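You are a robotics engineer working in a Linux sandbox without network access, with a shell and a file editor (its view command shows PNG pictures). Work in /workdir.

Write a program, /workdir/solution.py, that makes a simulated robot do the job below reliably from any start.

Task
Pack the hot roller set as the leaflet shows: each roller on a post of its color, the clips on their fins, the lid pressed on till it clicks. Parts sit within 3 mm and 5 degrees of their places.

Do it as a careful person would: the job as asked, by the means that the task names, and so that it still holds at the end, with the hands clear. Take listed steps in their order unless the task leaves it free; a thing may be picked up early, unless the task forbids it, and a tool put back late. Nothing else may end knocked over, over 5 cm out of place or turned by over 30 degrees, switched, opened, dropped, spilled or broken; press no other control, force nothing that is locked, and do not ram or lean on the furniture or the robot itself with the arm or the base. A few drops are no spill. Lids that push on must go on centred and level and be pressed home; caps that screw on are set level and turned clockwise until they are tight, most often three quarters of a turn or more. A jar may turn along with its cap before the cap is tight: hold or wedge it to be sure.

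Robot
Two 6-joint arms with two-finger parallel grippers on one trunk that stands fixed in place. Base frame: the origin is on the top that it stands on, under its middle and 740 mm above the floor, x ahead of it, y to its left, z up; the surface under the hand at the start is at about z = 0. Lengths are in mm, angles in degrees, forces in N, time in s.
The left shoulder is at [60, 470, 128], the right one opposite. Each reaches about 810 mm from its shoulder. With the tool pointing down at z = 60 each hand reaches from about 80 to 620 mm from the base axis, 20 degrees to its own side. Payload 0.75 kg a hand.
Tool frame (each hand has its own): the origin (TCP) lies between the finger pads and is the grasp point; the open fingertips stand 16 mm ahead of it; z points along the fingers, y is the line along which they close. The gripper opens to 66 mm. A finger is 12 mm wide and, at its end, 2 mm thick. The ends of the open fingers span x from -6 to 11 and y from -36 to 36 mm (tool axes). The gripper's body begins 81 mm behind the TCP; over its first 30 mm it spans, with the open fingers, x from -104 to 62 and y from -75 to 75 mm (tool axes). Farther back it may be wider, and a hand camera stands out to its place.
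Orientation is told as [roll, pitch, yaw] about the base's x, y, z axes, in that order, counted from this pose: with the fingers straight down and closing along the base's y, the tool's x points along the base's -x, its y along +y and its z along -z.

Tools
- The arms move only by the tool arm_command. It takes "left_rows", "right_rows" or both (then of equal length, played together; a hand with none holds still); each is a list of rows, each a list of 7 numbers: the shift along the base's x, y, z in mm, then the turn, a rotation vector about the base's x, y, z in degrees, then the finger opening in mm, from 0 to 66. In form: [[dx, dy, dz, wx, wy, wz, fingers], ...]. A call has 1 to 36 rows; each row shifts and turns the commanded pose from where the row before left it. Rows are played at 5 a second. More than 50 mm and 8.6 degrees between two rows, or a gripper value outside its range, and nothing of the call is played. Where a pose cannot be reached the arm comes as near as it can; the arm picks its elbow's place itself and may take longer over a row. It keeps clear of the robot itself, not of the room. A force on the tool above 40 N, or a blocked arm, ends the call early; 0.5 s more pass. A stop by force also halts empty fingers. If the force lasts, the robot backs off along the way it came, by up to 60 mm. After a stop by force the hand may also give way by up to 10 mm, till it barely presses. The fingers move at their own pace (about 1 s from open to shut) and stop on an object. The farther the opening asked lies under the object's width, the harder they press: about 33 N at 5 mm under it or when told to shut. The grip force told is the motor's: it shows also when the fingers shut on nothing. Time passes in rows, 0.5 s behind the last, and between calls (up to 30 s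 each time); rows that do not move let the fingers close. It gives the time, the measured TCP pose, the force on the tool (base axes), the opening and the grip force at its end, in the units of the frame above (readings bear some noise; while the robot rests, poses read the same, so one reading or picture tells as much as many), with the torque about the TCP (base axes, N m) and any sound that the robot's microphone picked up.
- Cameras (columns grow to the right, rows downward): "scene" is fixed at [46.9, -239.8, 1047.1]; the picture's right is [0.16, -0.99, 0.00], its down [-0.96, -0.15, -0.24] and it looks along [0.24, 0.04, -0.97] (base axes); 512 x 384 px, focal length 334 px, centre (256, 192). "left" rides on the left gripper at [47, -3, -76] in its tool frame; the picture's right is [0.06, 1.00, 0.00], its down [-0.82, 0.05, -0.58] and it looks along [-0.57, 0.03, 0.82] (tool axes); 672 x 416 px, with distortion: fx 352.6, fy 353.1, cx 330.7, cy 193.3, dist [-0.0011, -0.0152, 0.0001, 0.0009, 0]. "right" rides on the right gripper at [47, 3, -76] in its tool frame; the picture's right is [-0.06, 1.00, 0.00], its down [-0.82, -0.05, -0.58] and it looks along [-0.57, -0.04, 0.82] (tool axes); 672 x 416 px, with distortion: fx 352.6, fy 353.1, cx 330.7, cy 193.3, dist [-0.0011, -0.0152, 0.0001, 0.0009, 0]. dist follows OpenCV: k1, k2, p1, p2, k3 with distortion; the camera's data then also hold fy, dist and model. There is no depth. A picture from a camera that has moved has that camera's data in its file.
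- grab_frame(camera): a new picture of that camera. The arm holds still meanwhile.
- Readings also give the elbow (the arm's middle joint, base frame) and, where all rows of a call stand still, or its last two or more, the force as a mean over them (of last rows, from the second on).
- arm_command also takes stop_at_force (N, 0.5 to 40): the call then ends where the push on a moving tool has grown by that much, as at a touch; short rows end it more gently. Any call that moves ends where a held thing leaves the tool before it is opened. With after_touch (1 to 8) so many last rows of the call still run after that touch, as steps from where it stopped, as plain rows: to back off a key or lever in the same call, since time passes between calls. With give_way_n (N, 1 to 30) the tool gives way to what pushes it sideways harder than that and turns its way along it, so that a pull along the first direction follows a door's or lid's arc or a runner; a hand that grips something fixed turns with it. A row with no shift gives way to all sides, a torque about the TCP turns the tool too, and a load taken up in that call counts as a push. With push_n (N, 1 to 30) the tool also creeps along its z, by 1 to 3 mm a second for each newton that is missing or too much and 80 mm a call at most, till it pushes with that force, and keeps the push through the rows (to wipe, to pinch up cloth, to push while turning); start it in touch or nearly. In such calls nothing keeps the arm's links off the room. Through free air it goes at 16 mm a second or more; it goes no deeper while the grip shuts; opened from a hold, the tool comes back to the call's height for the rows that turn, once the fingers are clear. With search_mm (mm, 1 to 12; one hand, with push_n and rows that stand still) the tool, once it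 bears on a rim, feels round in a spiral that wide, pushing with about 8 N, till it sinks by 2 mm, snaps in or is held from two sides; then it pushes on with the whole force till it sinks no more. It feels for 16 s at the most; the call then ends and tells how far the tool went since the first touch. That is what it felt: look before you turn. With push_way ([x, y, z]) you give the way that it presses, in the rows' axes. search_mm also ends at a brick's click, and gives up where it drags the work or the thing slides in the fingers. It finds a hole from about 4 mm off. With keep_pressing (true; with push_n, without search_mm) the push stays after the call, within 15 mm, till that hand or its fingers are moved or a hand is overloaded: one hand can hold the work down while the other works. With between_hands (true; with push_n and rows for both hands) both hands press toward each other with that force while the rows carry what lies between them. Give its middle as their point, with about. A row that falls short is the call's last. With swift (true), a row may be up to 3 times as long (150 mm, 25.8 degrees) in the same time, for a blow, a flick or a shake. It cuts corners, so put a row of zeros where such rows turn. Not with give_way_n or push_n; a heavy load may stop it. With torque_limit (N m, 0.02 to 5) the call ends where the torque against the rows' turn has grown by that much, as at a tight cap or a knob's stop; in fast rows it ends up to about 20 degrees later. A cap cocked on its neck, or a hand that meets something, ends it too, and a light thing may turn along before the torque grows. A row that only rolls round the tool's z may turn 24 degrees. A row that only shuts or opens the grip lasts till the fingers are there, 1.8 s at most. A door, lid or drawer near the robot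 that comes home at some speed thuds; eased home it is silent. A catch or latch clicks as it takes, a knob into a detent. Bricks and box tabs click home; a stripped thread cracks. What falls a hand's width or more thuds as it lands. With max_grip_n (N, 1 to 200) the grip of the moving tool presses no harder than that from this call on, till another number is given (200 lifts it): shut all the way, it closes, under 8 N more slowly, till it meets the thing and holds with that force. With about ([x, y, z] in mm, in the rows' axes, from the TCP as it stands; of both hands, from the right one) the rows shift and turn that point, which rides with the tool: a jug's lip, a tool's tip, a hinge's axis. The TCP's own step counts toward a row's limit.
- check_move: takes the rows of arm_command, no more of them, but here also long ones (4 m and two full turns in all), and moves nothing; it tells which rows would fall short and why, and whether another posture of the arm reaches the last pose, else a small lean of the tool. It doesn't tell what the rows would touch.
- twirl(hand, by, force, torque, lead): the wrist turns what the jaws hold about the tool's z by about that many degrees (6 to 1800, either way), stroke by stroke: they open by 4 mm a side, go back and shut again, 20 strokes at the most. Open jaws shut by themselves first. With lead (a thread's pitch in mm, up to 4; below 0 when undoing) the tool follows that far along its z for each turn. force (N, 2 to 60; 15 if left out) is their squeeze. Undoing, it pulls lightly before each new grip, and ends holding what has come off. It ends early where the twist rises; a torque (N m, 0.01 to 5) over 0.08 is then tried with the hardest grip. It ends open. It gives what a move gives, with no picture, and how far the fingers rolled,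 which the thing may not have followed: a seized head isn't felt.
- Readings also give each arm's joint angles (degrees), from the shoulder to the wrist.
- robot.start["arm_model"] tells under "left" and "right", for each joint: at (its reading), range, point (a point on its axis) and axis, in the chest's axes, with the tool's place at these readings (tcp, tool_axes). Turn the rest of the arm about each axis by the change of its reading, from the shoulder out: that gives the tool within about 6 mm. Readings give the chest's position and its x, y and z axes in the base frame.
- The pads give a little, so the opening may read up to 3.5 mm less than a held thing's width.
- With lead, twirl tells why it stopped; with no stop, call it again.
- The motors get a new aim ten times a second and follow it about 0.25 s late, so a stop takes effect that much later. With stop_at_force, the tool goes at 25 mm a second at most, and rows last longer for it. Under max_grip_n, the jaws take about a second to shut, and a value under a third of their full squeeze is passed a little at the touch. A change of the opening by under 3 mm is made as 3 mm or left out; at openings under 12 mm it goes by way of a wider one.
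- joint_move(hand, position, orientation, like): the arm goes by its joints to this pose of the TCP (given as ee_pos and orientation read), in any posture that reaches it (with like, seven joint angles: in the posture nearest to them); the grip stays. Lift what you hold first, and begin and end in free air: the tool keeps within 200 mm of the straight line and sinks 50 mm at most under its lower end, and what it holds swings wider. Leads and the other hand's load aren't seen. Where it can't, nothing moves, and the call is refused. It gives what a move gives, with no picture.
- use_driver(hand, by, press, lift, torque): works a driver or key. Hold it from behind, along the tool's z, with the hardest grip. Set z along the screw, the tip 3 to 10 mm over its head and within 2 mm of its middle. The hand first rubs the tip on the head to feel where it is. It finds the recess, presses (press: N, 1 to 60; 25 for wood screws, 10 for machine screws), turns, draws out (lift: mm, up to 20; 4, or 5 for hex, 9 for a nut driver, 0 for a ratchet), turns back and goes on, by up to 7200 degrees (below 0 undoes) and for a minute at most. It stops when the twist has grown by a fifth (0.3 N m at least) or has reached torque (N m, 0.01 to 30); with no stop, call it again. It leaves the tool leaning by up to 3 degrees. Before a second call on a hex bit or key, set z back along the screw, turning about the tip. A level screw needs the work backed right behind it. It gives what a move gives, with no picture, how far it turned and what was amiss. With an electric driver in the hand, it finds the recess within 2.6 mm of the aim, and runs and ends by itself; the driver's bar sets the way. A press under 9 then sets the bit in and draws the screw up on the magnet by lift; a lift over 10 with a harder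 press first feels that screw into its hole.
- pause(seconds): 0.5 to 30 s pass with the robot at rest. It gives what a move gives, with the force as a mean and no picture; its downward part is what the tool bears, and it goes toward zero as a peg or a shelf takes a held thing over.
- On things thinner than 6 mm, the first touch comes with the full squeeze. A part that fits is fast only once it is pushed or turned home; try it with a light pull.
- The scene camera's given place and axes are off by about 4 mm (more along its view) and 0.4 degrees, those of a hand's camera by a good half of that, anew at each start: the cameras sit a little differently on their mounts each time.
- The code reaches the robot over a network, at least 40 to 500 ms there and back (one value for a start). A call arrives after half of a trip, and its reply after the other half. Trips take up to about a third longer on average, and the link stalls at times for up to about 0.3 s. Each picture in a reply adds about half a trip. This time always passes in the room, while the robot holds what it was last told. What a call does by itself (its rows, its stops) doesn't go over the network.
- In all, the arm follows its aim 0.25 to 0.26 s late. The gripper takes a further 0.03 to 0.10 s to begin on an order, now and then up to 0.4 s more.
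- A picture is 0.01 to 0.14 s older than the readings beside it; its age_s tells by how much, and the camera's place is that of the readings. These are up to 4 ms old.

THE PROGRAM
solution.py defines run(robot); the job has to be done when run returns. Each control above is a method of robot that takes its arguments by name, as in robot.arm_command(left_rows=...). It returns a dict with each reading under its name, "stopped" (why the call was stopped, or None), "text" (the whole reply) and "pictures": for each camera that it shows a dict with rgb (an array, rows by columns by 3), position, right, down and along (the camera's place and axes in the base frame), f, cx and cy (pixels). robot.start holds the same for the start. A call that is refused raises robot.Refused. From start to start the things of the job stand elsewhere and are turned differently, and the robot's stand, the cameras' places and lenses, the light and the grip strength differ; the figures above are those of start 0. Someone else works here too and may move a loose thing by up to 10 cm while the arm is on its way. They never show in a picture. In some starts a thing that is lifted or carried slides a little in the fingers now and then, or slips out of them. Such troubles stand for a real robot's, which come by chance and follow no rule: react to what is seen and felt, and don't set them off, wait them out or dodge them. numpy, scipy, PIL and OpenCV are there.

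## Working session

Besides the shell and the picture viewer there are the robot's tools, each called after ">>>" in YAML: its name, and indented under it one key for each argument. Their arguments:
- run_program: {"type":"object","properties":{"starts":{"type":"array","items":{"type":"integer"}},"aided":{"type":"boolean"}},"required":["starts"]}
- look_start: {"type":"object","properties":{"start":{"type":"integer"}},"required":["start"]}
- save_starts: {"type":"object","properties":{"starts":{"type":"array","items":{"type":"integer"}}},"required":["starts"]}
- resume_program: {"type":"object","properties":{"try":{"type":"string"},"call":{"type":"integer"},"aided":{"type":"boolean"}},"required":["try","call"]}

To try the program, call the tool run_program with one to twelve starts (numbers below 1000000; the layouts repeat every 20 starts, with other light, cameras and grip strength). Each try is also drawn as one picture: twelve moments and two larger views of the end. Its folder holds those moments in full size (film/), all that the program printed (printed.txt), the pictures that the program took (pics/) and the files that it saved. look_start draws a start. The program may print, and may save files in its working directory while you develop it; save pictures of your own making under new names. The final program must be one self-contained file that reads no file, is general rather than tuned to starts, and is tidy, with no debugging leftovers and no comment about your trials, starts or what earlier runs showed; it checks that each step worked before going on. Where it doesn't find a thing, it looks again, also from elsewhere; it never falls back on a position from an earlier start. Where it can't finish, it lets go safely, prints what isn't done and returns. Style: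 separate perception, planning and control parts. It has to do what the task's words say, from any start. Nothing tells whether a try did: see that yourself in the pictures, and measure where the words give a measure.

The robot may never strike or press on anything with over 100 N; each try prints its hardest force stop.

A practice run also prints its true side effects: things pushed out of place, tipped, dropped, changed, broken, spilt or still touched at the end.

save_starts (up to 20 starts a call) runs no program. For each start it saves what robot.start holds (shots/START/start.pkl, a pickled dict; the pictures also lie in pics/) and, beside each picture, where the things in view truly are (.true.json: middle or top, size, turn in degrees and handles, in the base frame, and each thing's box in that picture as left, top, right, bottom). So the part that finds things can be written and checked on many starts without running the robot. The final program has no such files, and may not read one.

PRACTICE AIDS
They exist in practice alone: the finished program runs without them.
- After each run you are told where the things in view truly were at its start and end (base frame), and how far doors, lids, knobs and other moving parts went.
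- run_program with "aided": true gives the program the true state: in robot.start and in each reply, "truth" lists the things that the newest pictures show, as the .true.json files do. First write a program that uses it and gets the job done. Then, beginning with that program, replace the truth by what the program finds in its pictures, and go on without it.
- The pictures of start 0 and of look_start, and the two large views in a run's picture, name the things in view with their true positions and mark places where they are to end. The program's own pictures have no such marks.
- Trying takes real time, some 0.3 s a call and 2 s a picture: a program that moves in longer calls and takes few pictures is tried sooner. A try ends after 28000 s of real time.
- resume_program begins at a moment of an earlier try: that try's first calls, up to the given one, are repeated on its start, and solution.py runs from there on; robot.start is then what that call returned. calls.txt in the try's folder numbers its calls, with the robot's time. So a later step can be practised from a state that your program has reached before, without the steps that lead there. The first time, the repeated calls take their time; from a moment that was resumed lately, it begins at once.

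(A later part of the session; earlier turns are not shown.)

```bash
cd /workdir && cat build.sh
```

```text
#!/bin/sh
# build.sh [extra files]: development build;  build.sh final: the final program
cd /workdir
if [ "$1" = final ]; then cat src/[1-6]*.py > solution.py; else cat src/[1-6]*.py hook.py "$@" > solution.py; fi
python3 -c "import solution" && wc -l solution.py
```

```bash
cd /workdir && cat runs/026_start263/calls.txt | sed -n '300,430p' | cut -c1-120; ls runs/026_start263/film
```

```text
300 518.2 s grab_frame
301 520.2 s arm_command
302 521.5 s arm_command
303 522.9 s arm_command
304 526.4 s arm_command
305 527.8 s arm_command
306 529.5 s arm_command
307 533.1 s arm_command
308 533.4 s grab_frame
309 536.1 s arm_command
310 536.3 s grab_frame
311 539.3 s arm_command
312 539.5 s grab_frame
313 541.5 s arm_command
314 541.7 s grab_frame
315 543.0 s arm_command
316 545.2 s arm_command
317 546.7 s arm_command
318 548.2 s arm_command
319 553.0 s arm_command
320 553.2 s grab_frame
321 555.0 s arm_command
322 556.1 s arm_command
323 558.9 s arm_command
324 559.1 s grab_frame
325 561.1 s arm_command
326 562.4 s arm_command
327 565.6 s arm_command
328 568.0 s arm_command
329 569.3 s arm_command
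330 571.1 s arm_command
331 574.5 s arm_command
332 574.7 s grab_frame
333 577.5 s arm_command
334 577.8 s grab_frame
335 581.8 s arm_command
336 582.0 s grab_frame
337 584.0 s arm_command
338 584.3 s grab_frame
339 585.4 s arm_command
340 587.6 s arm_command
341 589.1 s arm_command
342 590.9 s arm_command
343 593.8 s arm_command
344 594.0 s grab_frame
345 595.4 s arm_command
346 596.6 s arm_command
347 599.3 s arm_command
348 599.5 s grab_frame
349 601.5 s arm_command
350 603.0 s arm_command
351 606.0 s arm_command
352 607.4 s arm_command
353 609.1 s arm_command
354 612.9 s arm_command
355 613.1 s grab_frame
356 615.3 s arm_command
357 615.6 s grab_frame
358 620.0 s arm_command
359 622.2 s arm_command
360 622.4 s grab_frame
361 625.9 s arm_command
362 626.1 s grab_frame
363 628.3 s arm_command
364 628.5 s grab_frame
365 629.6 s arm_command
366 631.6 s arm_command
367 633.1 s arm_command
368 634.7 s arm_command
369 639.8 s arm_command
370 640.1 s grab_frame
371 644.3 s arm_command
372 645.4 s arm_command
373 649.0 s arm_command
374 649.2 s grab_frame
375 652.8 s arm_command
376 654.3 s arm_command
377 655.9 s arm_command
378 659.1 s arm_command
379 660.5 s arm_command
380 661.8 s arm_command
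381 666.0 s arm_command
382 666.9 s arm_command
00_0s.png
01_24s.png
02_66s.png
03_88s.png
04_118s.png
05_161s.png
06_205s.png
07_288s.png
08_361s.png
09_446s.png
10_615s.png
11_667s.png
```

View /workdir/runs/026_start263/film.png

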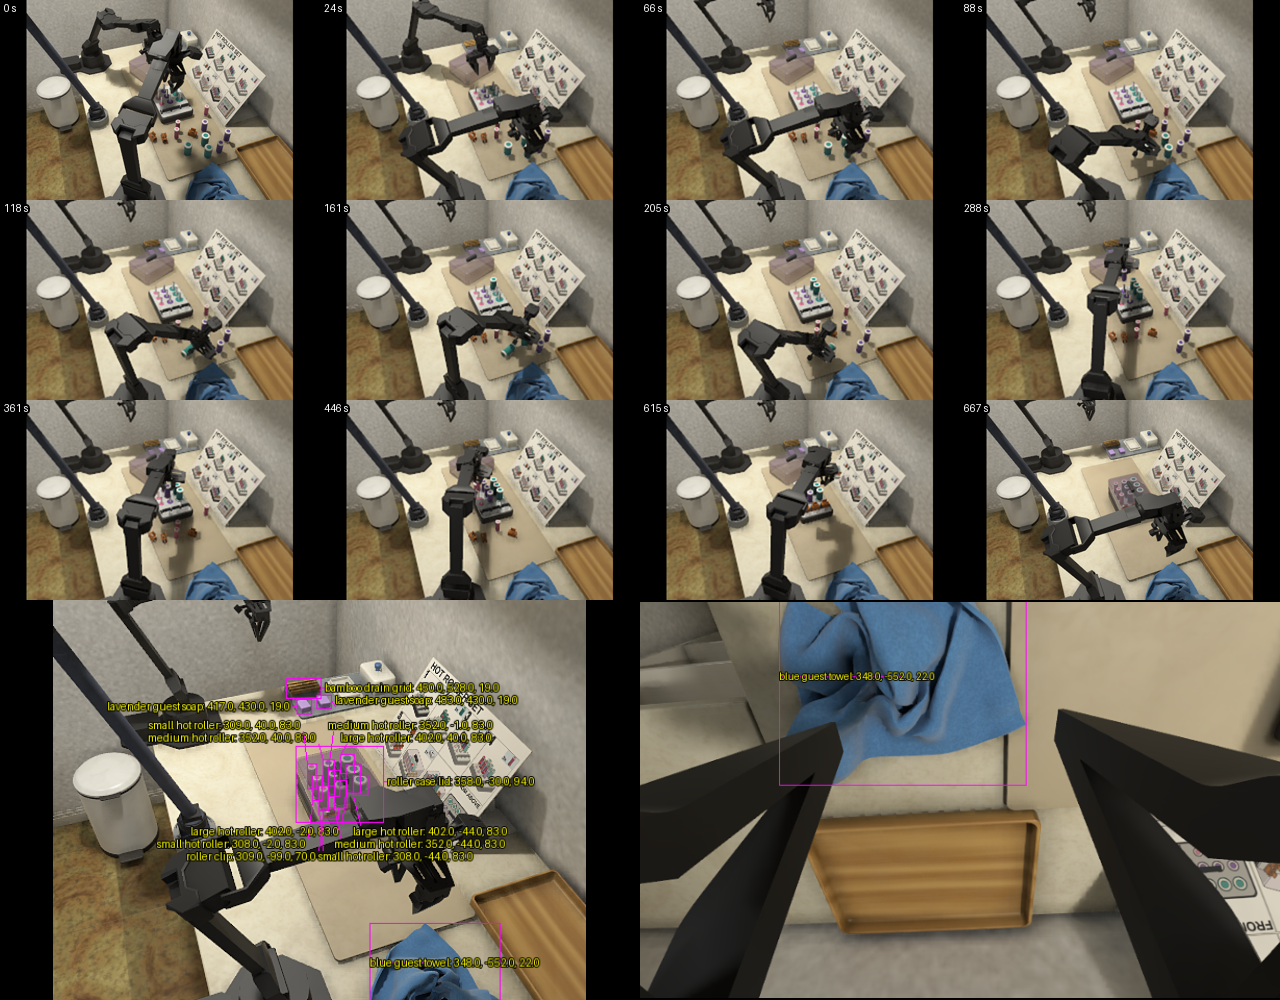

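```bash
cd /workdir && python3 -c "
from PIL import Image
ims=[Image.open('runs/026_start263/pics/%s.png'%n) for n in ['402_right','405_right','418_left','423_left']]
W=Image.new('RGB',(1344,832))
for i,im in enumerate(ims): W.paste(im,((i%2)*672,(i//2)*416))
W.save('/tmp/m263.png')"
```

```text
(no output)
```

View /tmp/m263.png

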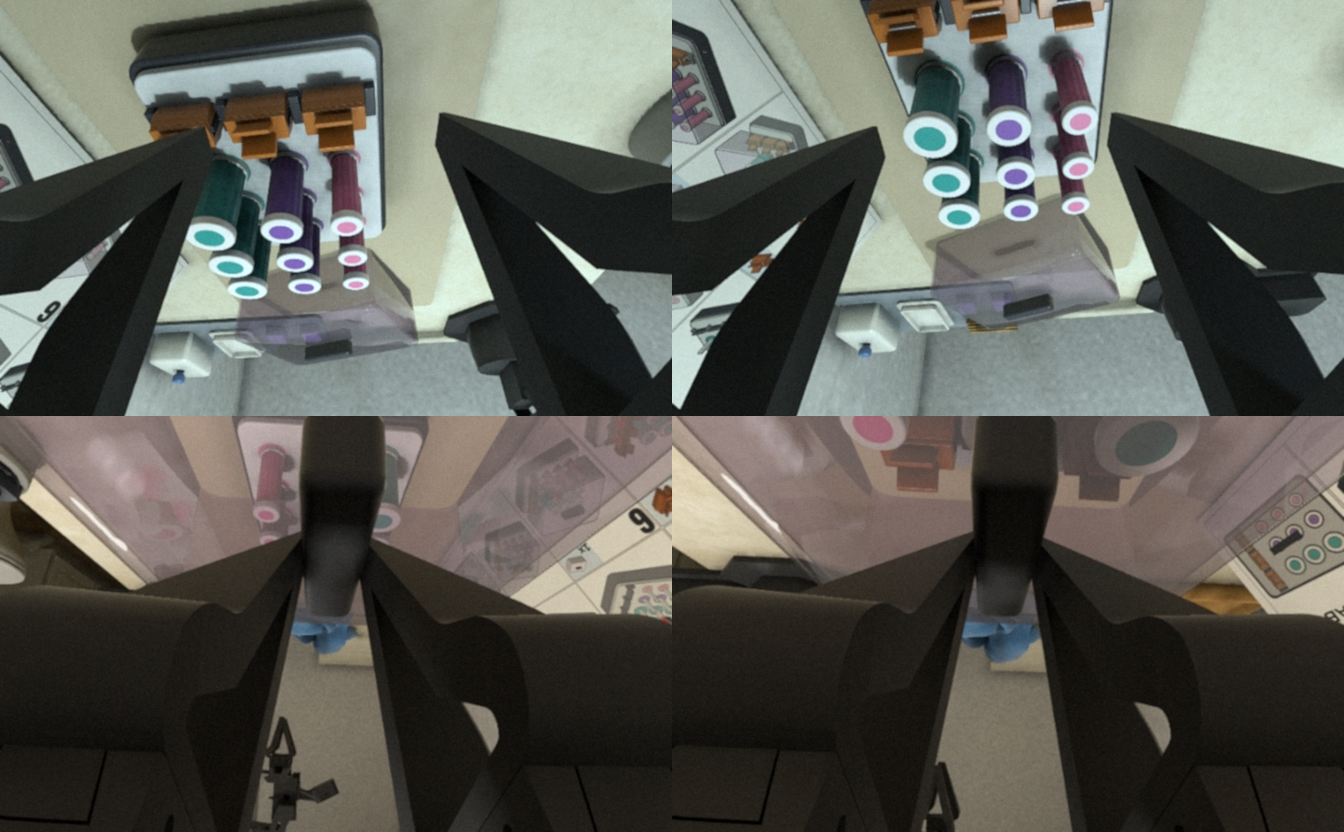

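```bash
cd /workdir && grep -n -i "lid" src/40_planning.py | head -60; wc -l src/*.py
```

```text
27:            board, leaflet = (solid.distances(corners).min() for solid in BENCH.solids)
28:            self.rooms[key] = (min(solid.distances(cloud).min(initial=20) for solid in hand.solids),
166:        if best.cost < (4 * DETOUR_COST if shape is LID else DETOUR_COST + 1):
169:    if shape is LID:
170:        spots = free_spots(thing, scene.spots_for(LID), others, 9)
192:    return plan_transfer(thing, goals, arms, Obstacles(scene, but=thing), 6 * DETOUR_COST, awkward=shape is not LID)
   171 src/10_geometry.py
   271 src/20_models.py
   662 src/30_perception.py
   165 src/35_scene.py
   293 src/40_planning.py
   148 src/50_control.py
   446 src/60_job.py
  2156 total
```

```bash
cd /workdir && cat src/60_job.py
```

```text
# ==================================================================================================
# The job
# ==================================================================================================

CALIBRATION_LOOKS = ((-40, 15, 290), (0, 0, 230), (35, 25, 260), (0, 30, 370), (0, 35, 230), (25, 5, 220))
NEAR_PLACES = ((-150, -60), (20, -200), (20, -340), (-150, -250))
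FAR_PLACES = ((-60, -470), (100, -450), (120, -150), (0, 0), (-280, -200), (-280, -40), (-280, 120), (-150, 250),
              (100, 130), (0, 400))
LID_PLACES = ((0, 260), (-100, 260), (0, 380), (0, 130), (0, 0), (-140, 100), (0, -200))
AROUND_CASE = ((0, 120), (-90, 70), (0, 0), (70, 80), (0, -110))
STUDY_LOOKS = ((0, -20), (-60, 10), (60, 10))
NUDGES = ((0, 0), (0, 0), (2, 0), (-2, 0), (0, 2), (0, -2))


def likely_case(y):
    return pose(place=[360, y, BOARD_TOP + DECK_HEIGHT])


class Job:
    def __init__(self, robot):
        self.left, self.right = self.arms = Arm(robot, "left"), Arm(robot, "right")
        self.shoulders = [arm.kinematics.shoulder for arm in self.arms]
        self.scene, self.active = Scene(self.shoulders, likely_case(0)), None
        self.blockages = []           # the places in the case where something may lie in the way
        self.troubles = []            # the places where a thing could not be taken

    # ---- Looking ---------------------------------------------------------------------------------

    def other(self, arm):
        return self.left if arm is self.right else self.right

    def nearer_arm(self, point):
        return self.left if point[1] > 40 else self.right

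    def obstacles(self, but=None):
        return Obstacles(self.scene, but)

    def travel(self, arm, goal, opening=None):
        arm.travel(goal, max(TRAVEL_HEIGHT, self.scene.skyline() + 20), opening)

    def park(self, arm):
        self.travel(arm, pose(arm.tool[:3, :3], arm.rest[:3, 3]) if arm.load else arm.rest)

    def use(self, arm):
        """Give the bench to this arm."""
        if arm is not self.active:
            self.park(self.other(arm))
            self.active = arm

    def look_from(self, arm, tool):
        if tool is None:
            raise Setback(f"the {arm.side} hand cannot look there")
        self.use(arm)
        self.travel(arm, tool, FULL_OPENING)
        return arm.look()

    def look_at(self, arm, point, distance, swing=0, lean=10):
        return self.look_from(arm, plan_view(arm, point, distance, self.obstacles(), swing, lean))

    def look_over(self, x, y, distance):
        """Look down at this place, given from the middle of the board, with the hand of its side."""
        point = self.scene.bench.pose[:3, 3] + [x, y, 35]
        return self.look_at(self.nearer_arm(point), point, distance, 0, 0)

    def find_case(self):
        for arm, y in ((self.left, 60), (self.right, -60), (self.left, 220), (self.right, -220)):
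            self.scene = Scene(self.shoulders, likely_case(y))
            case, share = search_case(self.look_at(arm, self.scene.case.middle, 380))
            if share > 0.25:
                self.scene = Scene(self.shoulders, case)
                return
        raise Setback("the case is nowhere to be seen")

    def calibrate(self):
        """Look at the case from several postures of each arm, to learn how their readings are off."""
        sightings = []
        for arm, way in ((self.left, -1), (self.right, 1)):
            for swing, lean, distance in CALIBRATION_LOOKS:
                view = self.look_at(arm, self.scene.case.middle + 20 * UP, distance, way * swing, lean)
                case, fit = sight_case(view, self.scene.case.pose)
                if fit.share > 0.6 and fit.edges > 250:
                    arm.balance = arm.balance * white_balance(view, case)
                    sightings.append(sighting(arm.calibration, arm.kinematics.joints(arm.read), arm.mount,
                                              view, case.pose, fit))
            if sum(seen.calibration is arm.calibration for seen in sightings) < 4:
                raise Setback(f"the {arm.side} camera does not show the case well")
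        case, misfits = calibrate(sightings, self.scene.case.pose)
        self.scene = Scene(self.shoulders, case)
        if (misfits > 4).sum() > 1:
            raise Setback("the views of the case do not agree")

    def refind_case(self, arm):
        """Look for a case that has been moved."""
        for distance, swing in ((330, 0), (400, 25), (400, -25)):
            if self.scene.locate_case(self.look_at(arm, self.scene.case.middle, distance, swing)):
                return
        raise Setback("the case is nowhere to be seen")

    def study(self, shape, place):
        """Look at the place from three sides."""
        arm = self.nearer_arm(place)
        self.update(shape, [self.look_at(arm, place, 215 + 1.1 * shape.radius, *angle) for angle in STUDY_LOOKS])

    def seek(self, shape):
        """Look at one place after another where such a thing may be; yields after each.

        Where there is a hint of one, that place is studied first; the case is studied last.
        """
        scene, studied = self.scene, []

        def follow_hints(most):
            while scene.hints[shape] and len(studied) < most:
                place = scene.hints[shape].pop(0)
                if all(length(place - other) > 50 for other in studied):
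                    studied.append(place)
                    with suppress(Setback):
                        self.study(shape, place)
                    yield

        for x, y in LID_PLACES if shape is LID else NEAR_PLACES + FAR_PLACES:
            yield from follow_hints(5)
            self.update(shape, [self.look_over(x, y, 370)])
            yield
        scene.hints[shape] += [scene.case.middle + [x, y, 30] for x, y in (AROUND_CASE if shape is LID else [(0, 0)])]
        yield from follow_hints(9)

    def update(self, shape, views):
        (self.scene.update_lid if shape is LID else self.scene.update)(views)

    def survey(self):
        """Get to know the case, the arms' errors, the parts and the lid."""
        for last in (False, False, True):
            try:
                self.find_case()
                self.calibrate()
                break
            except Setback:
                if last:
                    raise
        for x, y in NEAR_PLACES:
            self.scene.update([self.look_over(x, y, 380)])
        any(self.scene.loose_of(LID) for _ in self.seek(LID))

    # ---- Taking ----------------------------------------------------------------------------------

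    @contextmanager
    def trying(self, tool):
        """If the step in which the tool goes to this pose fails, shun the pose from then on."""
        try:
            yield
        except Setback:
            self.scene.mishaps.append(tool)
            raise

    def trouble_with(self, thing):
        return sum(length(thing.middle - place) < 30 for place in self.troubles)

    def choose(self, slot):
        """The next step toward filling the slot.

        A thing that lies loose in the case comes first, and one that has given trouble last.
        """
        scene = self.scene

        def rank(plan):
            return (plan.cost + 10 * self.trouble_with(plan.thing)
                    - 100 * scene.over_case(plan.thing.middle))

        def best():
            plans = (plan_step(thing, slot, scene, self.arms) for thing in scene.loose_of(slot.shape))
            return min(filter(None, plans), key=rank, default=None)

        plan = best()
        if not plan or self.trouble_with(plan.thing):
            doubtful = [plan.thing] if plan else scene.loose_of(slot.shape)
            scene.hints[slot.shape][:0] = [thing.middle for thing in doubtful]
            for _ in self.seek(slot.shape):
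                plan = best()
                if plan and self.trouble_with(plan.thing) != 3:
                    break
        if not plan:
            raise NotFound(f"no {slot.shape.name} is within reach")
        return plan

    def replan(self, plan, slot, views, reach, taker=None):
        """Plan anew by these views of the thing, which may lie so far from where it was thought to be."""
        scene, name = self.scene, slot.shape.name
        self.update(slot.shape, views)
        thing = nearest(plan.thing, scene.loose_of(slot.shape), reach)
        if not thing or not scene.refine(thing, views):
            raise Setback(f"the {name} is no longer where it was")
        plan = plan_step(thing, slot, scene, self.arms, taker)
        if not plan:
            raise Setback(f"the {name} cannot be taken as it lies")
        return plan

    def inspect(self, plan, slot):
        """Look at the thing from afar and from close by, and plan again by what is seen."""
        far = self.look_at(plan.arm, plan.thing.middle, 200 + slot.shape.radius, *plan_angle(plan.arm, plan.thing))
        plan = self.replan(plan, slot, [far], 60)
        close = self.look_from(plan.arm, plan_close_view(plan, self.obstacles()))
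        return self.replan(plan, slot, [far, close], 20, plan.arm)

    def pick(self, plan):
        arm, thing = plan.arm, plan.thing
        tool = thing.pose @ plan.grip
        around = [other.highest for other in self.scene.things() if length(other.middle - thing.middle) < 90]
        clear = max(around) + 12 - lowest_point(tool)
        if length((arm.tool - tool)[:2, 3]) > 130 or length(turn_of(tool @ inverse(arm.tool))) > 25:
            self.travel(arm, lifted(tool))
        opening = self.obstacles(thing).opening(tool, plan.width)
        arm.go(backed(tool, clear + 25), backed(tool, clear + 8), opening=opening, shift=35)
        if not self.scene.confirm(thing, arm.look()):
            raise Setback(f"the {thing.shape.name} is no longer where it was")
        tool = thing.pose @ plan.grip
        arm.go(backed(tool, clear))
        for height in (8, 0, 0, 0):
            if length(arm.miss(tool, PAD) * [1, 1, 0.5]) > 1.7 and arm.feel(backed(tool, height)):
                break
        if length(arm.miss(tool, PAD)) > 7:
            arm.go(backed(arm.tool, clear))
            raise Setback(f"something is in the way of taking the {thing.shape.name}")
        arm.load_width = plan.width
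        arm.grip(0)
        if abs(arm.width - plan.width + 2) > 5:
            raise Setback(f"the fingers missed the {thing.shape.name}")
        arm.load = Thing(thing.shape, centred(inverse(arm.tool) @ thing.pose, plan.grip))
        self.scene.loose.remove(thing)

    def take(self, slot):
        """Take up a thing for the slot. Gives the plan for it."""
        plan = self.choose(slot)
        try:
            plan = self.inspect(plan, slot)
            with self.trying(plan.thing.pose @ plan.grip):
                self.pick(plan)
        except Setback:
            self.troubles.append(plan.thing.middle)
            raise
        return plan

    def measure_load(self, arm):
        """See how the thing sits in the hand. Gives the view."""
        view = arm.look()
        seen, share = fit_held(view, arm.carried, arm.fingers, self.scene.packed())
        arm.load.pose = inverse(arm.tool) @ seen
        if share < 0.3:
            raise Setback(f"the {arm.load.shape.name} does not show well in the hand")
        return view

    # ---- Putting ---------------------------------------------------------------------------------

    def release(self, arm):
        """Open the fingers as far as there is room, and draw them up."""
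        arm.load, opening = None, self.obstacles().opening(arm.tool, max(arm.load_width, arm.width))
        arm.grip(opening)
        arm.go(backed(arm.tool, np.clip(TRAVEL_HEIGHT + 15 - lowest_point(arm.tool), 20, 50)), shift=20)

    def seat(self, arm, slot, goal):
        """Lower the held thing into its slot and press it home; where it catches, try again a little aside."""
        scene, local = self.scene, inverse(self.scene.case.pose) @ goal

        def tool_at(level, nudge=(0, 0)):
            return arm.putting(scene.case.pose @ shifted(local, [*nudge, level]))

        def height():
            return (inverse(scene.case.pose) @ arm.carried.pose - local)[2, 3]

        def press(nudge):
            for force in slot.forces:
                before = height()
                arm.feel(tool_at(-10 - 1.6 * force, nudge), force, 4)
                if arm.clicked if slot is LID_SLOT else height() < 2.5 or before - height() < 1.5:
                    break
            return arm.clicked if slot is LID_SLOT else height() < 5.5

        top, arm.clicked, halfway = max(TRAVEL_HEIGHT - goal[2, 3], slot.entry + 40), False, 0
        for nudge in NUDGES:
            arm.go(tool_at(top + 8), tool_at(top - 8), shift=35)
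            arm.feel(tool_at(slot.entry + 24, nudge))
            if not scene.confirm_case(self.measure_load(arm)):
                raise Setback("the case is no longer where it was")
            for step in (15, 8, 5, 5):
                aim = tool_at(slot.entry + step, nudge)
                if step > 5 or length(arm.miss(aim, arm.load.pose[:3, 3]) * [1, 1, 0.2]) > 1.2:
                    arm.feel(aim)
            if press(nudge):
                return
            halfway += 9 < height() < slot.entry - 9
            arm.go(raised(arm.tool, slot.entry + 15 - height()))
            if halfway == 2:
                break
        self.blockages += [scene.seated(slot).middle] if slot is not LID_SLOT else []
        raise Setback(f"the {slot.shape.name} does not go home")

    def insert(self, arm, slot, planned):
        """Put the held thing in its slot."""
        scene = self.scene
        self.travel(arm, plan_hover(arm, planned, (scene.seated(slot) if slot.shape is CLIP else scene.case).middle))
        if not scene.locate_case(self.measure_load(arm)):
            self.refind_case(self.other(arm))
            self.use(arm)
        goal = plan_placing(arm, slot_goals(scene.case, slot), self.obstacles())
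        with self.trying(arm.putting(planned if goal is None else goal)):
            if goal is None:
                raise Setback(f"the {slot.shape.name} cannot be put in as it sits in the hand")
            self.travel(arm, lifted(arm.putting(goal), arm.load, TRAVEL_HEIGHT + 8))
            self.seat(arm, slot, goal)
        self.release(arm)
        scene.filled.append(slot)
        if slot is not LID_SLOT:
            self.check([slot], self.right if slot.shape is CLIP else arm)

    def check(self, slots, arm, least=1):
        """Look whether these things sit in their slots; those with too few votes for it count as loose again."""
        scene = self.scene
        middle = np.mean([scene.seated(slot).middle for slot in slots], axis=0)
        votes = dict.fromkeys(slots, 0)
        for swing in (25, -10, -40, 5) if arm is self.right else (-25, 10, 40, -5):
            view = self.look_at(arm, middle, 190 + slots[0].shape.radius + 3 * len(slots), swing, 18)
            if scene.locate_case(view):
                votes = {slot: votes[slot] + scene.verdict(slot, view) for slot in slots}
                slots = [slot for slot in slots if votes[slot] < 1]
            if not slots:
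                break
        slots = [slot for slot in slots if votes[slot] < least]
        if not slots:
            return
        scene.filled = [slot for slot in scene.filled if slot not in slots]
        scene.loose += [scene.seated(slot) for slot in slots]
        self.update(slots[0].shape, [view])
        raise Setback(f"the {slots[0].shape.name} does not sit right")

    def set_down(self, arm, goal):
        """Set the held thing down on the bench."""
        scene, thing = self.scene, Thing(arm.load.shape, goal)
        with self.trying(arm.putting(goal)):
            self.travel(arm, plan_hover(arm, goal, thing.middle))
            scene.update([self.measure_load(arm)])
            if room_at(thing.middle, thing.shape, scene.things()) < 0:
                raise Setback(f"the place for the {thing.shape.name} is taken")
            self.travel(arm, arm.putting(raised(goal, 75)))
            arm.go(arm.putting(raised(goal, 30)))
            self.measure_load(arm)
            arm.feel(arm.putting(raised(goal, 12)))
            arm.feel(arm.putting(raised(goal, -12)), 5, 3)
        self.release(arm)
        scene.loose.append(thing)

    def find_fallen(self, arm, fallen):
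        """Look where a thing that has slipped out of the hand has come to lie; at the case, it may lean."""
        scene, shape = self.scene, fallen.shape
        before, below = scene.loose_of(shape), np.r_[fallen.middle[:2], 30 + shape.middle[2]]

        def found():
            return [thing for thing in scene.loose_of(shape) if not nearest(thing, before, 25)]

        self.update(shape, [self.look_at(arm, below, 380, 0, 0)])
        for thing in found():
            if scene.at_case(thing):
                self.study(shape, thing.middle)
        if not found():
            scene.hints[shape] += [below, scene.case.middle + 30 * UP]
            any(found() for _ in self.seek(shape))

    def free_hand(self):
        """After a setback: set down what a hand still holds, or look where it has fallen."""
        for arm in self.arms:
            if arm.holding:
                self.use(arm)
                arm.go(lifted(arm.tool, arm.load))
                goal = plan_setting_down(arm, self.scene)
                if goal is None:
                    raise Setback(f"there is no room to set the {arm.load.shape.name} down")
                self.set_down(arm, goal)
            elif not arm.opening:
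                fallen = arm.load and arm.carried
                self.release(arm)
                if fallen:
                    self.find_fallen(arm, fallen)

    def fill(self, slot):
        """Get a thing of the right kind into the slot, in as many steps and tries as it takes."""
        searches = 0
        for _ in range(12):
            try:
                self.free_hand()
                if slot in self.scene.filled:
                    return
                while self.blockages:
                    self.study(slot.shape, self.blockages.pop())
                plan = self.take(slot)
                if plan.slot:
                    self.insert(plan.arm, slot, plan.goal)
                else:
                    self.set_down(plan.arm, plan.goal)
            except Setback as setback:
                print(f"{slot.name}: {setback}")
                searches += isinstance(setback, NotFound)
                if searches == 2:
                    return

    def missing(self, slots):
        return [slot for slot in slots if slot not in self.scene.filled]

    def do(self):
        self.survey()
        for _ in range(3):
            for slot in self.missing(SLOTS):
                self.fill(slot)
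            if self.missing(SLOTS):
                continue
            try:
                self.check(SLOTS, self.right, 0)
            except Setback as setback:
                print(f"On a last look, {setback}")
            else:
                return self.fill(LID_SLOT)

    def let_go(self, arm):
        """Lower what the hand still holds onto whatever lies under it."""
        if arm.holding:
            arm.feel(raised(arm.tool, -arm.carried.lowest - 10), 5)
            self.release(arm)

    def finish(self):
        """Let go of everything, take the hands away and tell what is not done."""
        for step in (self.free_hand, *(partial(each, arm) for arm in self.arms for each in (self.let_go, self.park))):
            try:
                step()
            except (Setback, self.left.robot.Refused) as reason:
                print(reason)
        missing = self.missing(SLOTS + [LID_SLOT])
        print("Not in place: " + ", ".join(slot.name for slot in missing) if missing else "The set is packed and shut.")


def run(robot):
    job = Job(robot)
    try:
        job.do()
    except (Setback, robot.Refused) as reason:
        print(f"Cannot go on: {reason}")
    finally:
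        job.finish()
```

```bash
cd /workdir && cat src/40_planning.py
```

```text
# ==================================================================================================
# Planning
# ==================================================================================================

TRAVEL_HEIGHT = 138.0                 # of the lowest point of a hand and its load; clear of all that stands
DETOUR_COST = 4.5                     # of setting a thing down on its way, in the units of an arm's strain
RESTING_YAWS = range(0, 360, 30)


class Obstacles:
    """What a hand has to keep clear of."""

    def __init__(self, scene, but=None):
        self.cloud = np.vstack([apply(thing.pose, thing.shape.skin) for thing in [scene.trunk, *scene.things(but)]])
        self.bench, self.mishaps, self.rooms = scene.bench, scene.mishaps, {}

    def room(self, tool, opening):
        """How near the hand comes to the things, to the bench, and to where the leaflet may be."""
        key = (round(opening), *(tool[:3].round(2).ravel() + 0.0))
        if key not in self.rooms:
            hand = hand_shape(round(opening))
            cloud = apply(inverse(tool), self.cloud)
            cloud = cloud[((hand.points.min(0) - 20 < cloud) & (cloud < hand.points.max(0) + 20)).all(1)]
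            corners = apply(inverse(self.bench.pose) @ tool, hand.points)
            board, leaflet = (solid.distances(corners).min() for solid in BENCH.solids)
            self.rooms[key] = (min(solid.distances(cloud).min(initial=20) for solid in hand.solids),
                               min(corners[:, 2].min(), board), leaflet)
        return self.rooms[key]

    def tightness(self, tool, width, cramped=True):
        """The cost of having the hand there, shut on a thing so wide. Where it may be cramped, less room will do."""
        room = np.array(self.room(tool, width))
        if (room < ((0.5, 1, -20) if cramped else (3.5, 1.5, 3))).any():
            return np.inf
        apart = [length(np.r_[(tool - other)[:3, 3], turn_of(tool @ inverse(other))]) for other in self.mishaps]
        return (((np.maximum((14, 6, 12) - room, 0) / (5, 3, 4)) ** 2).sum() + 2 * max(3.5 - room[0], 0) ** 2
                + 12 * np.exp(-np.square(apart) / 625).sum())

    def opening(self, tool, width):
        """How far the fingers may open there."""
        return width + 2 * float(np.clip(self.room(tool, width)[0] / 2, 2.5, 10))


@dataclass
class Transfer:
    """One pick and place."""
    cost: float
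    arm: object
    thing: Thing
    grip: np.ndarray                  # the tool's pose in the thing's frame
    width: float
    goal: np.ndarray
    slot: Slot = None                 # None where the thing is only set down on its way


def leans(tools):
    return np.degrees(np.arccos(np.clip(-tools[..., 2, 2], -1, 1)))


def effort(arm, tools, lowest):
    """The cost of these tool poses, and of lifting from them a thing whose lowest point is so high."""
    above = tools.copy()
    above[..., 2, 3] += TRAVEL_HEIGHT - lowest
    return np.maximum(arm.kinematics.strain(tools), arm.kinematics.strain(above)) + (leans(tools) / 30) ** 2


def grips_on(thing, awkward=False):
    """The tool poses, in the thing's frame, that take it with the jaws about level, and their holds."""
    grips, holds = [], []
    up = thing.pose[2, :3]
    for hold in thing.shape.awkward_holds if awkward else thing.shape.holds:
        if abs(up @ hold.across) < (0.75 if awkward or thing.shape not in ROLLERS.values() else 0.2):
            down = unit(hold.across * (up @ hold.across) - up)
            for lean in range(-45, 61, 15 if awkward else 5):
                axes = np.column_stack([np.cross(hold.across, down), hold.across, down]) @ about_y(-lean)
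                for short in (0, 4, 7):
                    grips.append(pose(axes, hold.point - axes @ (PAD + short * UP)))
                    holds.append(Hold(hold.point, hold.across, hold.width, hold.cost + short / 3))
    return np.array(grips), holds


def plan_transfer(thing, goals, arms, obstacles, onward=0.0, most_lean=90.0, awkward=False):
    """The easiest way for one hand to take the thing to one of the goals, or None.

    onward is the cost of what remains to be done from each goal.
    """
    grips, holds = grips_on(thing, awkward)
    if not holds or not goals:
        return None
    picks, places = thing.pose @ grips, np.array(goals)[:, None] @ grips
    costs = np.array([0.5 * effort(arm, picks, thing.lowest) + effort(arm, places, Thing(thing.shape, goals[0]).lowest)
                      + [hold.cost for hold in holds] + np.reshape(onward, (-1, 1)) for arm in arms])
    costs[:, leans(places) > most_lean] = np.inf
    picking = lru_cache(maxsize=None)(lambda k: obstacles.tightness(picks[k], holds[k].width, awkward))
    best, enough = None, len(obstacles.rooms) + (1500 if awkward else 120)
    for index in np.argsort(costs, axis=None):
        a, g, k = np.unravel_index(index, costs.shape)
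        cost, limit = costs[a, g, k], best.cost if best else np.inf
        if cost >= limit or (best and len(obstacles.rooms) > enough):
            break
        cost += picking(k)
        if cost < limit:
            cost += obstacles.tightness(places[g, k], holds[k].width)
        if cost < limit:
            best = Transfer(cost, arms[a], thing, grips[k], holds[k].width, goals[g])
    return best


def plan_placing(arm, goals, obstacles):
    """Which of the goals the held thing is easiest put at, as it sits in the hand; None if none will do."""
    def cost(goal):
        tool = arm.putting(goal)
        strain = effort(arm, tool, Thing(arm.load.shape, goal).lowest)
        if strain == np.inf:
            return strain
        return strain + obstacles.tightness(tool, arm.load_width) + length(turn_of(tool @ inverse(arm.tool))) / 30
    best = min(goals, key=cost, default=None)
    return best if goals and cost(best) < np.inf else None


def slot_goals(case, slot):
    """The poses in which a thing fills the slot."""
    step = 15 if slot.shape in ROLLERS.values() else 180
    return [case.pose @ pose(about_z(yaw), slot.place) for yaw in range(0, 360, step)]


def room_at(spot, shape, others):
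    """The gap that a thing of this shape leaves around itself there, however it is turned."""
    return min(np.linalg.norm((apply(other.pose, other.shape.skin) - spot)[:, :2], axis=1).min()
               for other in others) - shape.radius


def free_spots(thing, spots, others, count, least=0):
    """The spots nearest to the thing, but at least so far from it, that have most room around them."""
    def crowding(spot):
        room, way = room_at(spot, thing.shape, others), length((spot - thing.middle)[:2])
        return np.inf if room < 8 or way < least else max(55 - room, 0) + 0.05 * way
    ranked = sorted((crowding(spot), k) for k, spot in enumerate(spots))
    return [spots[k] for cost, k in ranked[:count] if cost < np.inf]


def resting_goals(shape, spots, rests):
    return [resting(shape, about_z(yaw) @ rest, spot).pose for spot in spots for rest in rests for yaw in RESTING_YAWS]


def plan_step(thing, slot, scene, arms, taker=None):
    """The next transfer that brings the thing nearer to its slot, by the taker or by any arm; or None.

    If no hand can well take it straight there, it is stood upright where that is easier. If that
    is hard too, it is first laid down so that it is easy, or else just moved into the clear.
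    While the slot is blocked, only a thing that lies at the case is worth moving.
    """
    shape, others, obstacles = thing.shape, scene.things(but=thing), Obstacles(scene, but=thing)
    takers, ends, (upright, period) = [taker] if taker else arms, slot_goals(scene.case, slot), shape.rests[0]

    @lru_cache(maxsize=None)
    def from_standing(spot, yaw):
        rest = plan_transfer(resting(shape, about_z(yaw) @ upright, spot), ends, arms, obstacles, most_lean=slot.lean)
        return DETOUR_COST + (rest.cost if rest else np.inf)

    best = plan_transfer(thing, ends, takers, obstacles, most_lean=slot.lean)
    if best:
        best.slot = slot
        if best.cost < (4 * DETOUR_COST if shape is LID else DETOUR_COST + 1):
            return best
    spare = free_spots(thing, scene.spare_spots(), others, 5)
    if shape is LID:
        spots = free_spots(thing, scene.spots_for(LID), others, 9)
    else:
        spots = free_spots(thing, scene.shared_spots(), others, 3) + (spare if thing.tilt > 30 else [])
    standing = resting_goals(shape, spots, [upright])
    onward = np.array([from_standing(tuple(spot), yaw % period) for spot in spots for yaw in RESTING_YAWS])
    if spots and np.isinf(onward).all() and not scene.at_case(thing):
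        return best
    best = cheapest(best, plan_transfer(thing, standing, takers, obstacles, onward))
    if thing.tilt > 30 and (not best or best.cost > 5 * DETOUR_COST):
        laid = [plan_transfer(Thing(shape, goal), standing, arms, obstacles, onward + DETOUR_COST)
                for goal in resting_goals(shape, spare[:1], [rest for rest, _ in shape.rests[1:-1]])]
        laid = list(filter(None, laid))
        best = cheapest(best, plan_transfer(thing, [each.thing.pose for each in laid], takers, obstacles,
                                            [each.cost for each in laid]))
    return best or plan_clearing(thing, scene, takers)


def plan_clearing(thing, scene, arms):
    """Any way to take the thing and to set it down where there is room, however it then lies; or None."""
    shape = thing.shape
    spots = free_spots(thing, scene.spots_for(shape), scene.things(but=thing), 3, 40)
    goals = resting_goals(shape, spots, [rest for rest, _ in shape.rests])
    return plan_transfer(thing, goals, arms, Obstacles(scene, but=thing), 6 * DETOUR_COST, awkward=shape is not LID)


def plan_setting_down(arm, scene):
    """A pose in which the held thing can be left on the bench, upright if it can be; or None."""
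    shape, obstacles = arm.load.shape, Obstacles(scene)
    spots = free_spots(arm.carried, scene.spots_for(shape), scene.things(), 12)
    goals = (plan_placing(arm, resting_goals(shape, spots, [rest]), obstacles) for rest, _ in shape.rests)
    return next((goal for goal in goals if goal is not None), None)


def cheapest(*transfers):
    return min(filter(None, transfers), key=lambda transfer: transfer.cost, default=None)


def lowest_point(tool, load=None):
    lowest = apply(tool, hand_shape(FULL_OPENING).points)[:, 2].min()
    return min(lowest, Thing(load.shape, tool @ load.pose).lowest) if load else lowest


def lifted(tool, load=None, height=TRAVEL_HEIGHT):
    return raised(tool, max(height - lowest_point(tool, load), 0))


def backed(tool, height):
    """The pose so much higher up, reached without moving the jaws sideways."""
    way = UP - tool[2, 1] * tool[:3, 1]
    return shifted(tool, height * way / way[2])


def centred(held, grip):
    """The pose that a thing takes in the tool's frame once the jaws have squared and centred it."""
    point = apply(grip, PAD)
    squared = pose(turn_onto(held[:3, :3] @ grip[:3, 1], [0, 1, 0]) @ held[:3, :3])
    return shifted(squared, apply(held, point) * [1, 0, 1] - apply(squared, point))


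def plan_view(arm, point, distance, obstacles, swing=0, lean=10):
    """A tool pose whose camera looks at the point from about so far, or None.

    swing is the wished angle between the line of sight and the line from the shoulder.
    """
    radial = heading(point - arm.kinematics.shoulder)
    choices = [(s, l) for s in range(-90, 91, 15) for l in range(-30, 56, 5)]
    axes = [tool_axes(radial + s, l) for s, l in choices]
    tools = np.array([lifted(pose(each, point - each @ (CAMERA + distance * SIGHT))) for each in axes])
    costs = 0.5 * arm.kinematics.strain(tools) + [((s - swing) / 20) ** 2 + ((l - lean) / 10) ** 2 for s, l in choices]
    for k in np.argsort(costs):
        if costs[k] < np.inf and min(obstacles.room(tools[k], FULL_OPENING)) > 15:
            return tools[k]
    return None


def plan_angle(arm, thing):
    """The swing and lean of a first look at the thing; a lying roller is looked at along its axis, to see an end."""
    if thing.shape in ROLLERS.values() and 45 < thing.tilt < 135:
        return wrap(2 * (heading(thing.pose[:3, 2]) - heading(thing.middle - arm.kinematics.shoulder))) / 2, 25
    return 0, 5


def plan_close_view(plan, obstacles):
    """The nearest pose from which the hand, turned as it will take the thing, sees it, well clear of everything."""
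    arm, axes, point = plan.arm, (plan.thing.pose @ plan.grip)[:3, :3], plan.thing.middle
    for distance in range(170, 290, 10):
        tool = pose(axes, point - axes @ (CAMERA + distance * CLOSE_SIGHT))
        if min(obstacles.room(raised(tool, -15), FULL_OPENING)) > 12 and effort(arm, tool, lowest_point(tool)) < 30:
            return tool
    return plan_view(arm, point, 220, obstacles, 30, -10)


def plan_hover(arm, goal, point):
    """A tool pose on the load's way to its goal, high up, from where the camera sees the point past the load."""
    hover = raised(lifted(arm.putting(goal), arm.load), 10)
    sight, camera = hover[:3, :3] @ CLOSE_SIGHT, apply(hover, CAMERA)
    aim = camera + sight * (point[2] - camera[2]) / min(sight[2], -0.6)
    shift = (point - aim) * [1, 1, 0]
    tools = (arm.kinematics.drawn_in(shifted(hover, share * shift)) for share in (1, 0.75, 0.5, 0.25))
    return next((tool for tool in tools if arm.kinematics.strain(tool) < np.inf), hover)


def plan_path(kinematics, start, goal, load, height):
    """Poses that lead up from the start, across at this height, and down to the goal."""
    first, last = (kinematics.drawn_in(lifted(end, load, height)) for end in (start, goal))
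    ends = kinematics.joints(np.array([first, last]))
    hump = min(length(last[:3, 3] - first[:3, 3]) / 12, 25)
    across = [lifted(kinematics.forward(ends[0] + share * (ends[1] - ends[0])), load,
                     height + hump * np.sin(np.pi * share)) for share in np.linspace(0, 1, 21)[1:-1]]
    return [first, *map(kinematics.drawn_in, across), last, goal]


def pace(path, shift, spin):
    """Poses along the path, at most so many mm and degrees apart, starting and ending gently."""
    legs = [max(length(b[:3, 3] - a[:3, 3]) / shift, length(turn_of(b[:3, :3] @ a[:3, :3].T)) / spin, 1e-6)
            for a, b in zip(path, path[1:])]
    ends, count = np.r_[0, np.cumsum(legs)], 1
    while True:
        steps = np.minimum(1, 0.4 * np.minimum(np.arange(count) + 1, 0.8 * (count - np.arange(count))))
        if steps.sum() >= ends[-1]:
            break
        count += 1
    marks = np.interp(np.cumsum(steps) * ends[-1] / steps.sum(), ends, np.arange(len(path)))
    return [between(path[k], path[k + 1], mark - k) for mark in marks for k in [min(int(mark), len(path) - 2)]]
```

```bash
cd /workdir && cat src/50_control.py; grep -n -i -B2 -A28 "def lid_shape" src/20_models.py; cat /tmp/t6.py
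```

```text
# ==================================================================================================
# Control
# ==================================================================================================

class Setback(Exception):
    """A step that did not work, and can be tried anew."""


class NotFound(Setback):
    """A search that found nothing to take."""


def softness(joints):
    """How far the arm's weight bends each joint, and how far friction lets it trail its command."""
    upper, fore = np.sin(np.radians(np.cumsum(joints[1:3])))
    weight = upper + 0.7 * fore
    return (np.array([0, 1.1 * weight, 0.44 * fore, 0, 0, 0]),
            np.array([0.16, 0.39 + 0.67 * abs(weight), 0.42, 0.1, 0.24, 0.18]))


def rows_along(commands, opening):
    """The rows that lead through these poses, none of them too long."""
    rows = []
    for first, last in zip(commands, commands[1:]):
        shift, spin = (last - first)[:3, 3], turn_of(last[:3, :3] @ first[:3, :3].T)
        count = int(max(length(shift) / 49, length(spin) / 8.4)) + 1
        rows += [[*(np.r_[shift, spin] / count).round(4).tolist(), float(opening)]] * count
    return rows


class Arm:
    """One arm. Poses given to it and told by it are true ones, by its calibration.

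    Every move starts from the last reading, so that going to the same goal again makes up for what
    was missing.
    """

    def __init__(self, robot, side):
        self.robot, self.side = robot, side
        self.kinematics = Kinematics(robot.start["arm_model"][side], np.array(robot.start["chest position"]))
        self.calibration, self.balance = Calibration(self.kinematics), np.ones(3)
        self.lead, self.opening = np.zeros(6), FULL_OPENING         # lead: of each joint's command over the joint
        self.load, self.load_width = None, 0.0                      # the thing held, posed in the tool's frame
        self.rest = pose(POINTING_DOWN, [*self.kinematics.shoulder[:2] + [240, 0], 260])
        self.clicked = False
        self.note(robot.start)
        self.mount = inverse(self.read) @ View(robot.start["pictures"][side]).camera

    def note(self, reply):
        axes = Rotation.from_euler("xyz", reply[f"{self.side}_orientation"], degrees=True).as_matrix()
        self.read = pose(axes @ POINTING_DOWN, reply[f"{self.side}_ee_pos"])
        self.width, self.elbow = reply[f"{self.side}_width"], reply[f"{self.side}_joint angles"][3]
        self.listen(reply)

    def listen(self, reply):
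        self.clicked |= any(word in str(reply.get("heard")) for word in ("snap", "click"))

    @property
    def tool(self):
        return self.calibration.true_pose(self.read)

    @property
    def fingers(self):
        return Thing(fingers_shape(round(self.width)), self.tool)

    @property
    def carried(self):
        return Thing(self.load.shape, self.tool @ self.load.pose)

    @property
    def holding(self):
        return self.load is not None and self.width > 6

    def putting(self, goal):
        """The tool's pose that has the held thing at the goal."""
        return goal @ inverse(self.load.pose)

    def look(self):
        reply = self.robot.grab_frame(camera=self.side)
        self.listen(reply)
        view = View(reply["pictures"][self.side], self.balance)
        self.read = view.camera @ inverse(self.mount)
        view.camera = self.calibration.camera(self.kinematics.joints(self.read), self.mount)
        hidden = paint(view, [self.fingers])
        if self.load:
            hidden |= paint(view, [self.carried], "dark" if self.load.shape is LID else None)
        view.hidden = grown(hidden, 6)
        return view

    def send(self, rows, **options):
        """Play the rows. Gives why they were stopped, or None."""
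        for start in range(0, len(rows), 36):
            reply = self.robot.arm_command(**{f"{self.side}_rows": rows[start:start + 36]}, **options)
            self.note(reply)
            if self.load and (not self.holding or "left the tool" in str(reply["stopped"])):
                raise Setback(f"the {self.load.shape.name} slipped out of the hand")
            if reply["stopped"]:
                return reply["stopped"]
        return None

    def follow(self, goals, shift, spin, opening=None, **options):
        """Go through these poses, leading each joint by its sag and slack. Gives why it was stopped, or None."""
        self.opening = self.opening if opening is None else min(opening, FULL_OPENING)
        path = pace([self.read, *map(self.calibration.read_pose, goals)], shift, spin)
        joints, commands = self.kinematics.joints(np.array([self.read, *path])), []
        steps = np.diff(joints, axis=0, prepend=joints[:1])
        for now, step in zip(joints, steps):
            sag, slack = softness(now)
            self.lead = np.clip(self.lead + 12 * step, -slack, slack)
            commands.append(self.kinematics.forward(now - sag + self.lead))
        stopped = self.send(rows_along(commands, self.opening), **options)
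        reached = self.kinematics.joints(self.read)
        _, slack = softness(reached)
        pulled = (steps * (reached - joints[0]) >= 0).all(0) & (abs(reached - joints[0]) > 0.5)
        self.lead = np.clip(0 if stopped else self.lead + ~pulled * (joints[-1] - reached), -slack, slack)
        return stopped

    def go(self, *goals, opening=None, shift=25, spin=6):
        """Go through these poses in straight lines."""
        stopped = self.follow(goals, shift, spin, opening)
        if stopped or length(self.miss(goals[-1], PAD)) > 35:
            raise Setback(f"the {self.side} arm was {stopped or 'not able to get there'}")

    def travel(self, goal, height, opening=None):
        """Go there, keeping the hand and its load above this height on the way."""
        self.unbend()
        self.go(*plan_path(self.kinematics, self.tool, goal, self.load, height), opening=opening, shift=42, spin=7.5)

    def unbend(self):
        """Bring an arm that is all but stretched to rest by its joints, so that its elbow stays up."""
        if self.elbow < 30 and not self.load:
            with suppress(self.robot.Refused):
                self.note(self.robot.joint_move(hand=self.side, position=self.rest[:3, 3].tolist(),
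                                                orientation=[0, 0, 0], like=[0, -20, 0, 105, 0, 95, 0]))

    def feel(self, goal, force=9, shift=5):
        """Go slowly toward the goal till something pushes back with this force. Tells whether it did."""
        return bool(self.follow([goal], shift, 2, stop_at_force=force))

    def miss(self, goal, point):
        """How far this point of the tool's frame is from where the goal has it."""
        return apply(goal, point) - apply(self.tool, point)

    def grip(self, opening):
        self.opening = min(opening, FULL_OPENING)
        self.send([[0, 0, 0, 0, 0, 0, float(self.opening)]] * 2)
141-
142-
143:def lid_shape():
144-    """Its long sides run along y, as the case's do."""
145-    shell = Solid("lilac", prism(rectangle(163.5, 212.5, rounding=11.5), 0),
146-                  prism(rectangle(161.5, 210.5, rounding=11.5), 80.7), prism(rectangle(157.5, 206.5, rounding=9.5), 83))
147-    return Shape("lid", "lilac", [shell, lid_handle(83)],
148-                 [Hold((0, 0, LID_HEIGHT - 3), np.array([side, 0, 0]), 15) for side in (-1, 1)], [(np.eye(3), 180)])
149-
150-
151-def held_lid_shape():
152-    """The lid as the hand that holds it sees it: its handle and, through its clear top, its mouth."""
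153-    return Shape("lid", "clear", [Solid("clear", prism(rectangle(160.6, 210.5, rounding=9), 0, 0.2)), lid_handle(85.2)])
154-
155-
156-@lru_cache(maxsize=None)
157-def fingers_shape(opening):
158-    """The two fingers, in the tool's frame."""
159-    layers = [(16.5, -1.5, 10.5, 2), (0, -6, 14, 8), (-45, -24, 28, 26), (-56, -26, 31, 29), (-72, -22, 24, 29)]
160-    return Shape("fingers", "dark", [Solid("dark", [(x, side * (opening / 2 + y), z) for z, back, front, thick in layers
161-                                                    for x in (back, front) for y in (0, thick)]) for side in (-1, 1)])
162-
163-
164-@lru_cache(maxsize=None)
165-def hand_shape(opening):
166-    """The fingers, the rail, the housings and the camera, in the tool's frame."""
167-    body = [Solid("dark", prism(rectangle(size_x, size_y, x), near, far)) for size_x, size_y, x, near, far in
168-            ((52, 154, 0, -70, -100), (66, 64, 0, -100, -200), (76, 60, -67, -81, -135), (34, 44, 52, -70, -92))]
169-    return Shape("hand", "dark", fingers_shape(opening).solids + body)
170-
171-
exec(open('/workdir/light.py').read())
import re,glob
for d in sys.argv[1:]:
    run=os.path.basename(d); tr=open(d+'/trace.txt').read()
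    picks=re.findall(r'(\d+)-(\d+) pick\(<(\w)\d+ lid\[(.*?)\]t(\d+)L? lean (\d+)',tr)
    if not picks: continue
    try: l=Light(run)
    except Exception as e:
        print(run,e); continue
    for a,b,h,mid,t,lean in picks:
        b=int(b); h={'l':'left','r':'right'}[h]; arm=l.arm[h]; r=l.log[b-1][2]; r0=l.log[b-2][2]; r1=l.log[b][2]
        if h+'_ee_pos' not in r1 or h+'_ee_pos' not in r0: continue
        arm.note(r0); z0=apply(arm.tool,PAD)[2]; arm.note(r); z=apply(arm.tool,PAD)[2]; lz=float(mid.split(',')[2])
        print(run[-7:],h[0],'lean',lean,'t',t,'pad z',round(z0,1),round(z,1),'lid mid',lz,'w',r[h+'_width'],'f',r[h+'_grasp_force'],'-> w',r1[h+'_width'],r1[h+'_grasp_force'],'rows',len(l.log[b][1].get(h+'_rows',[])),(r1['stopped'] or '')[:22], 'stop' if r0['stopped'] else '')
```

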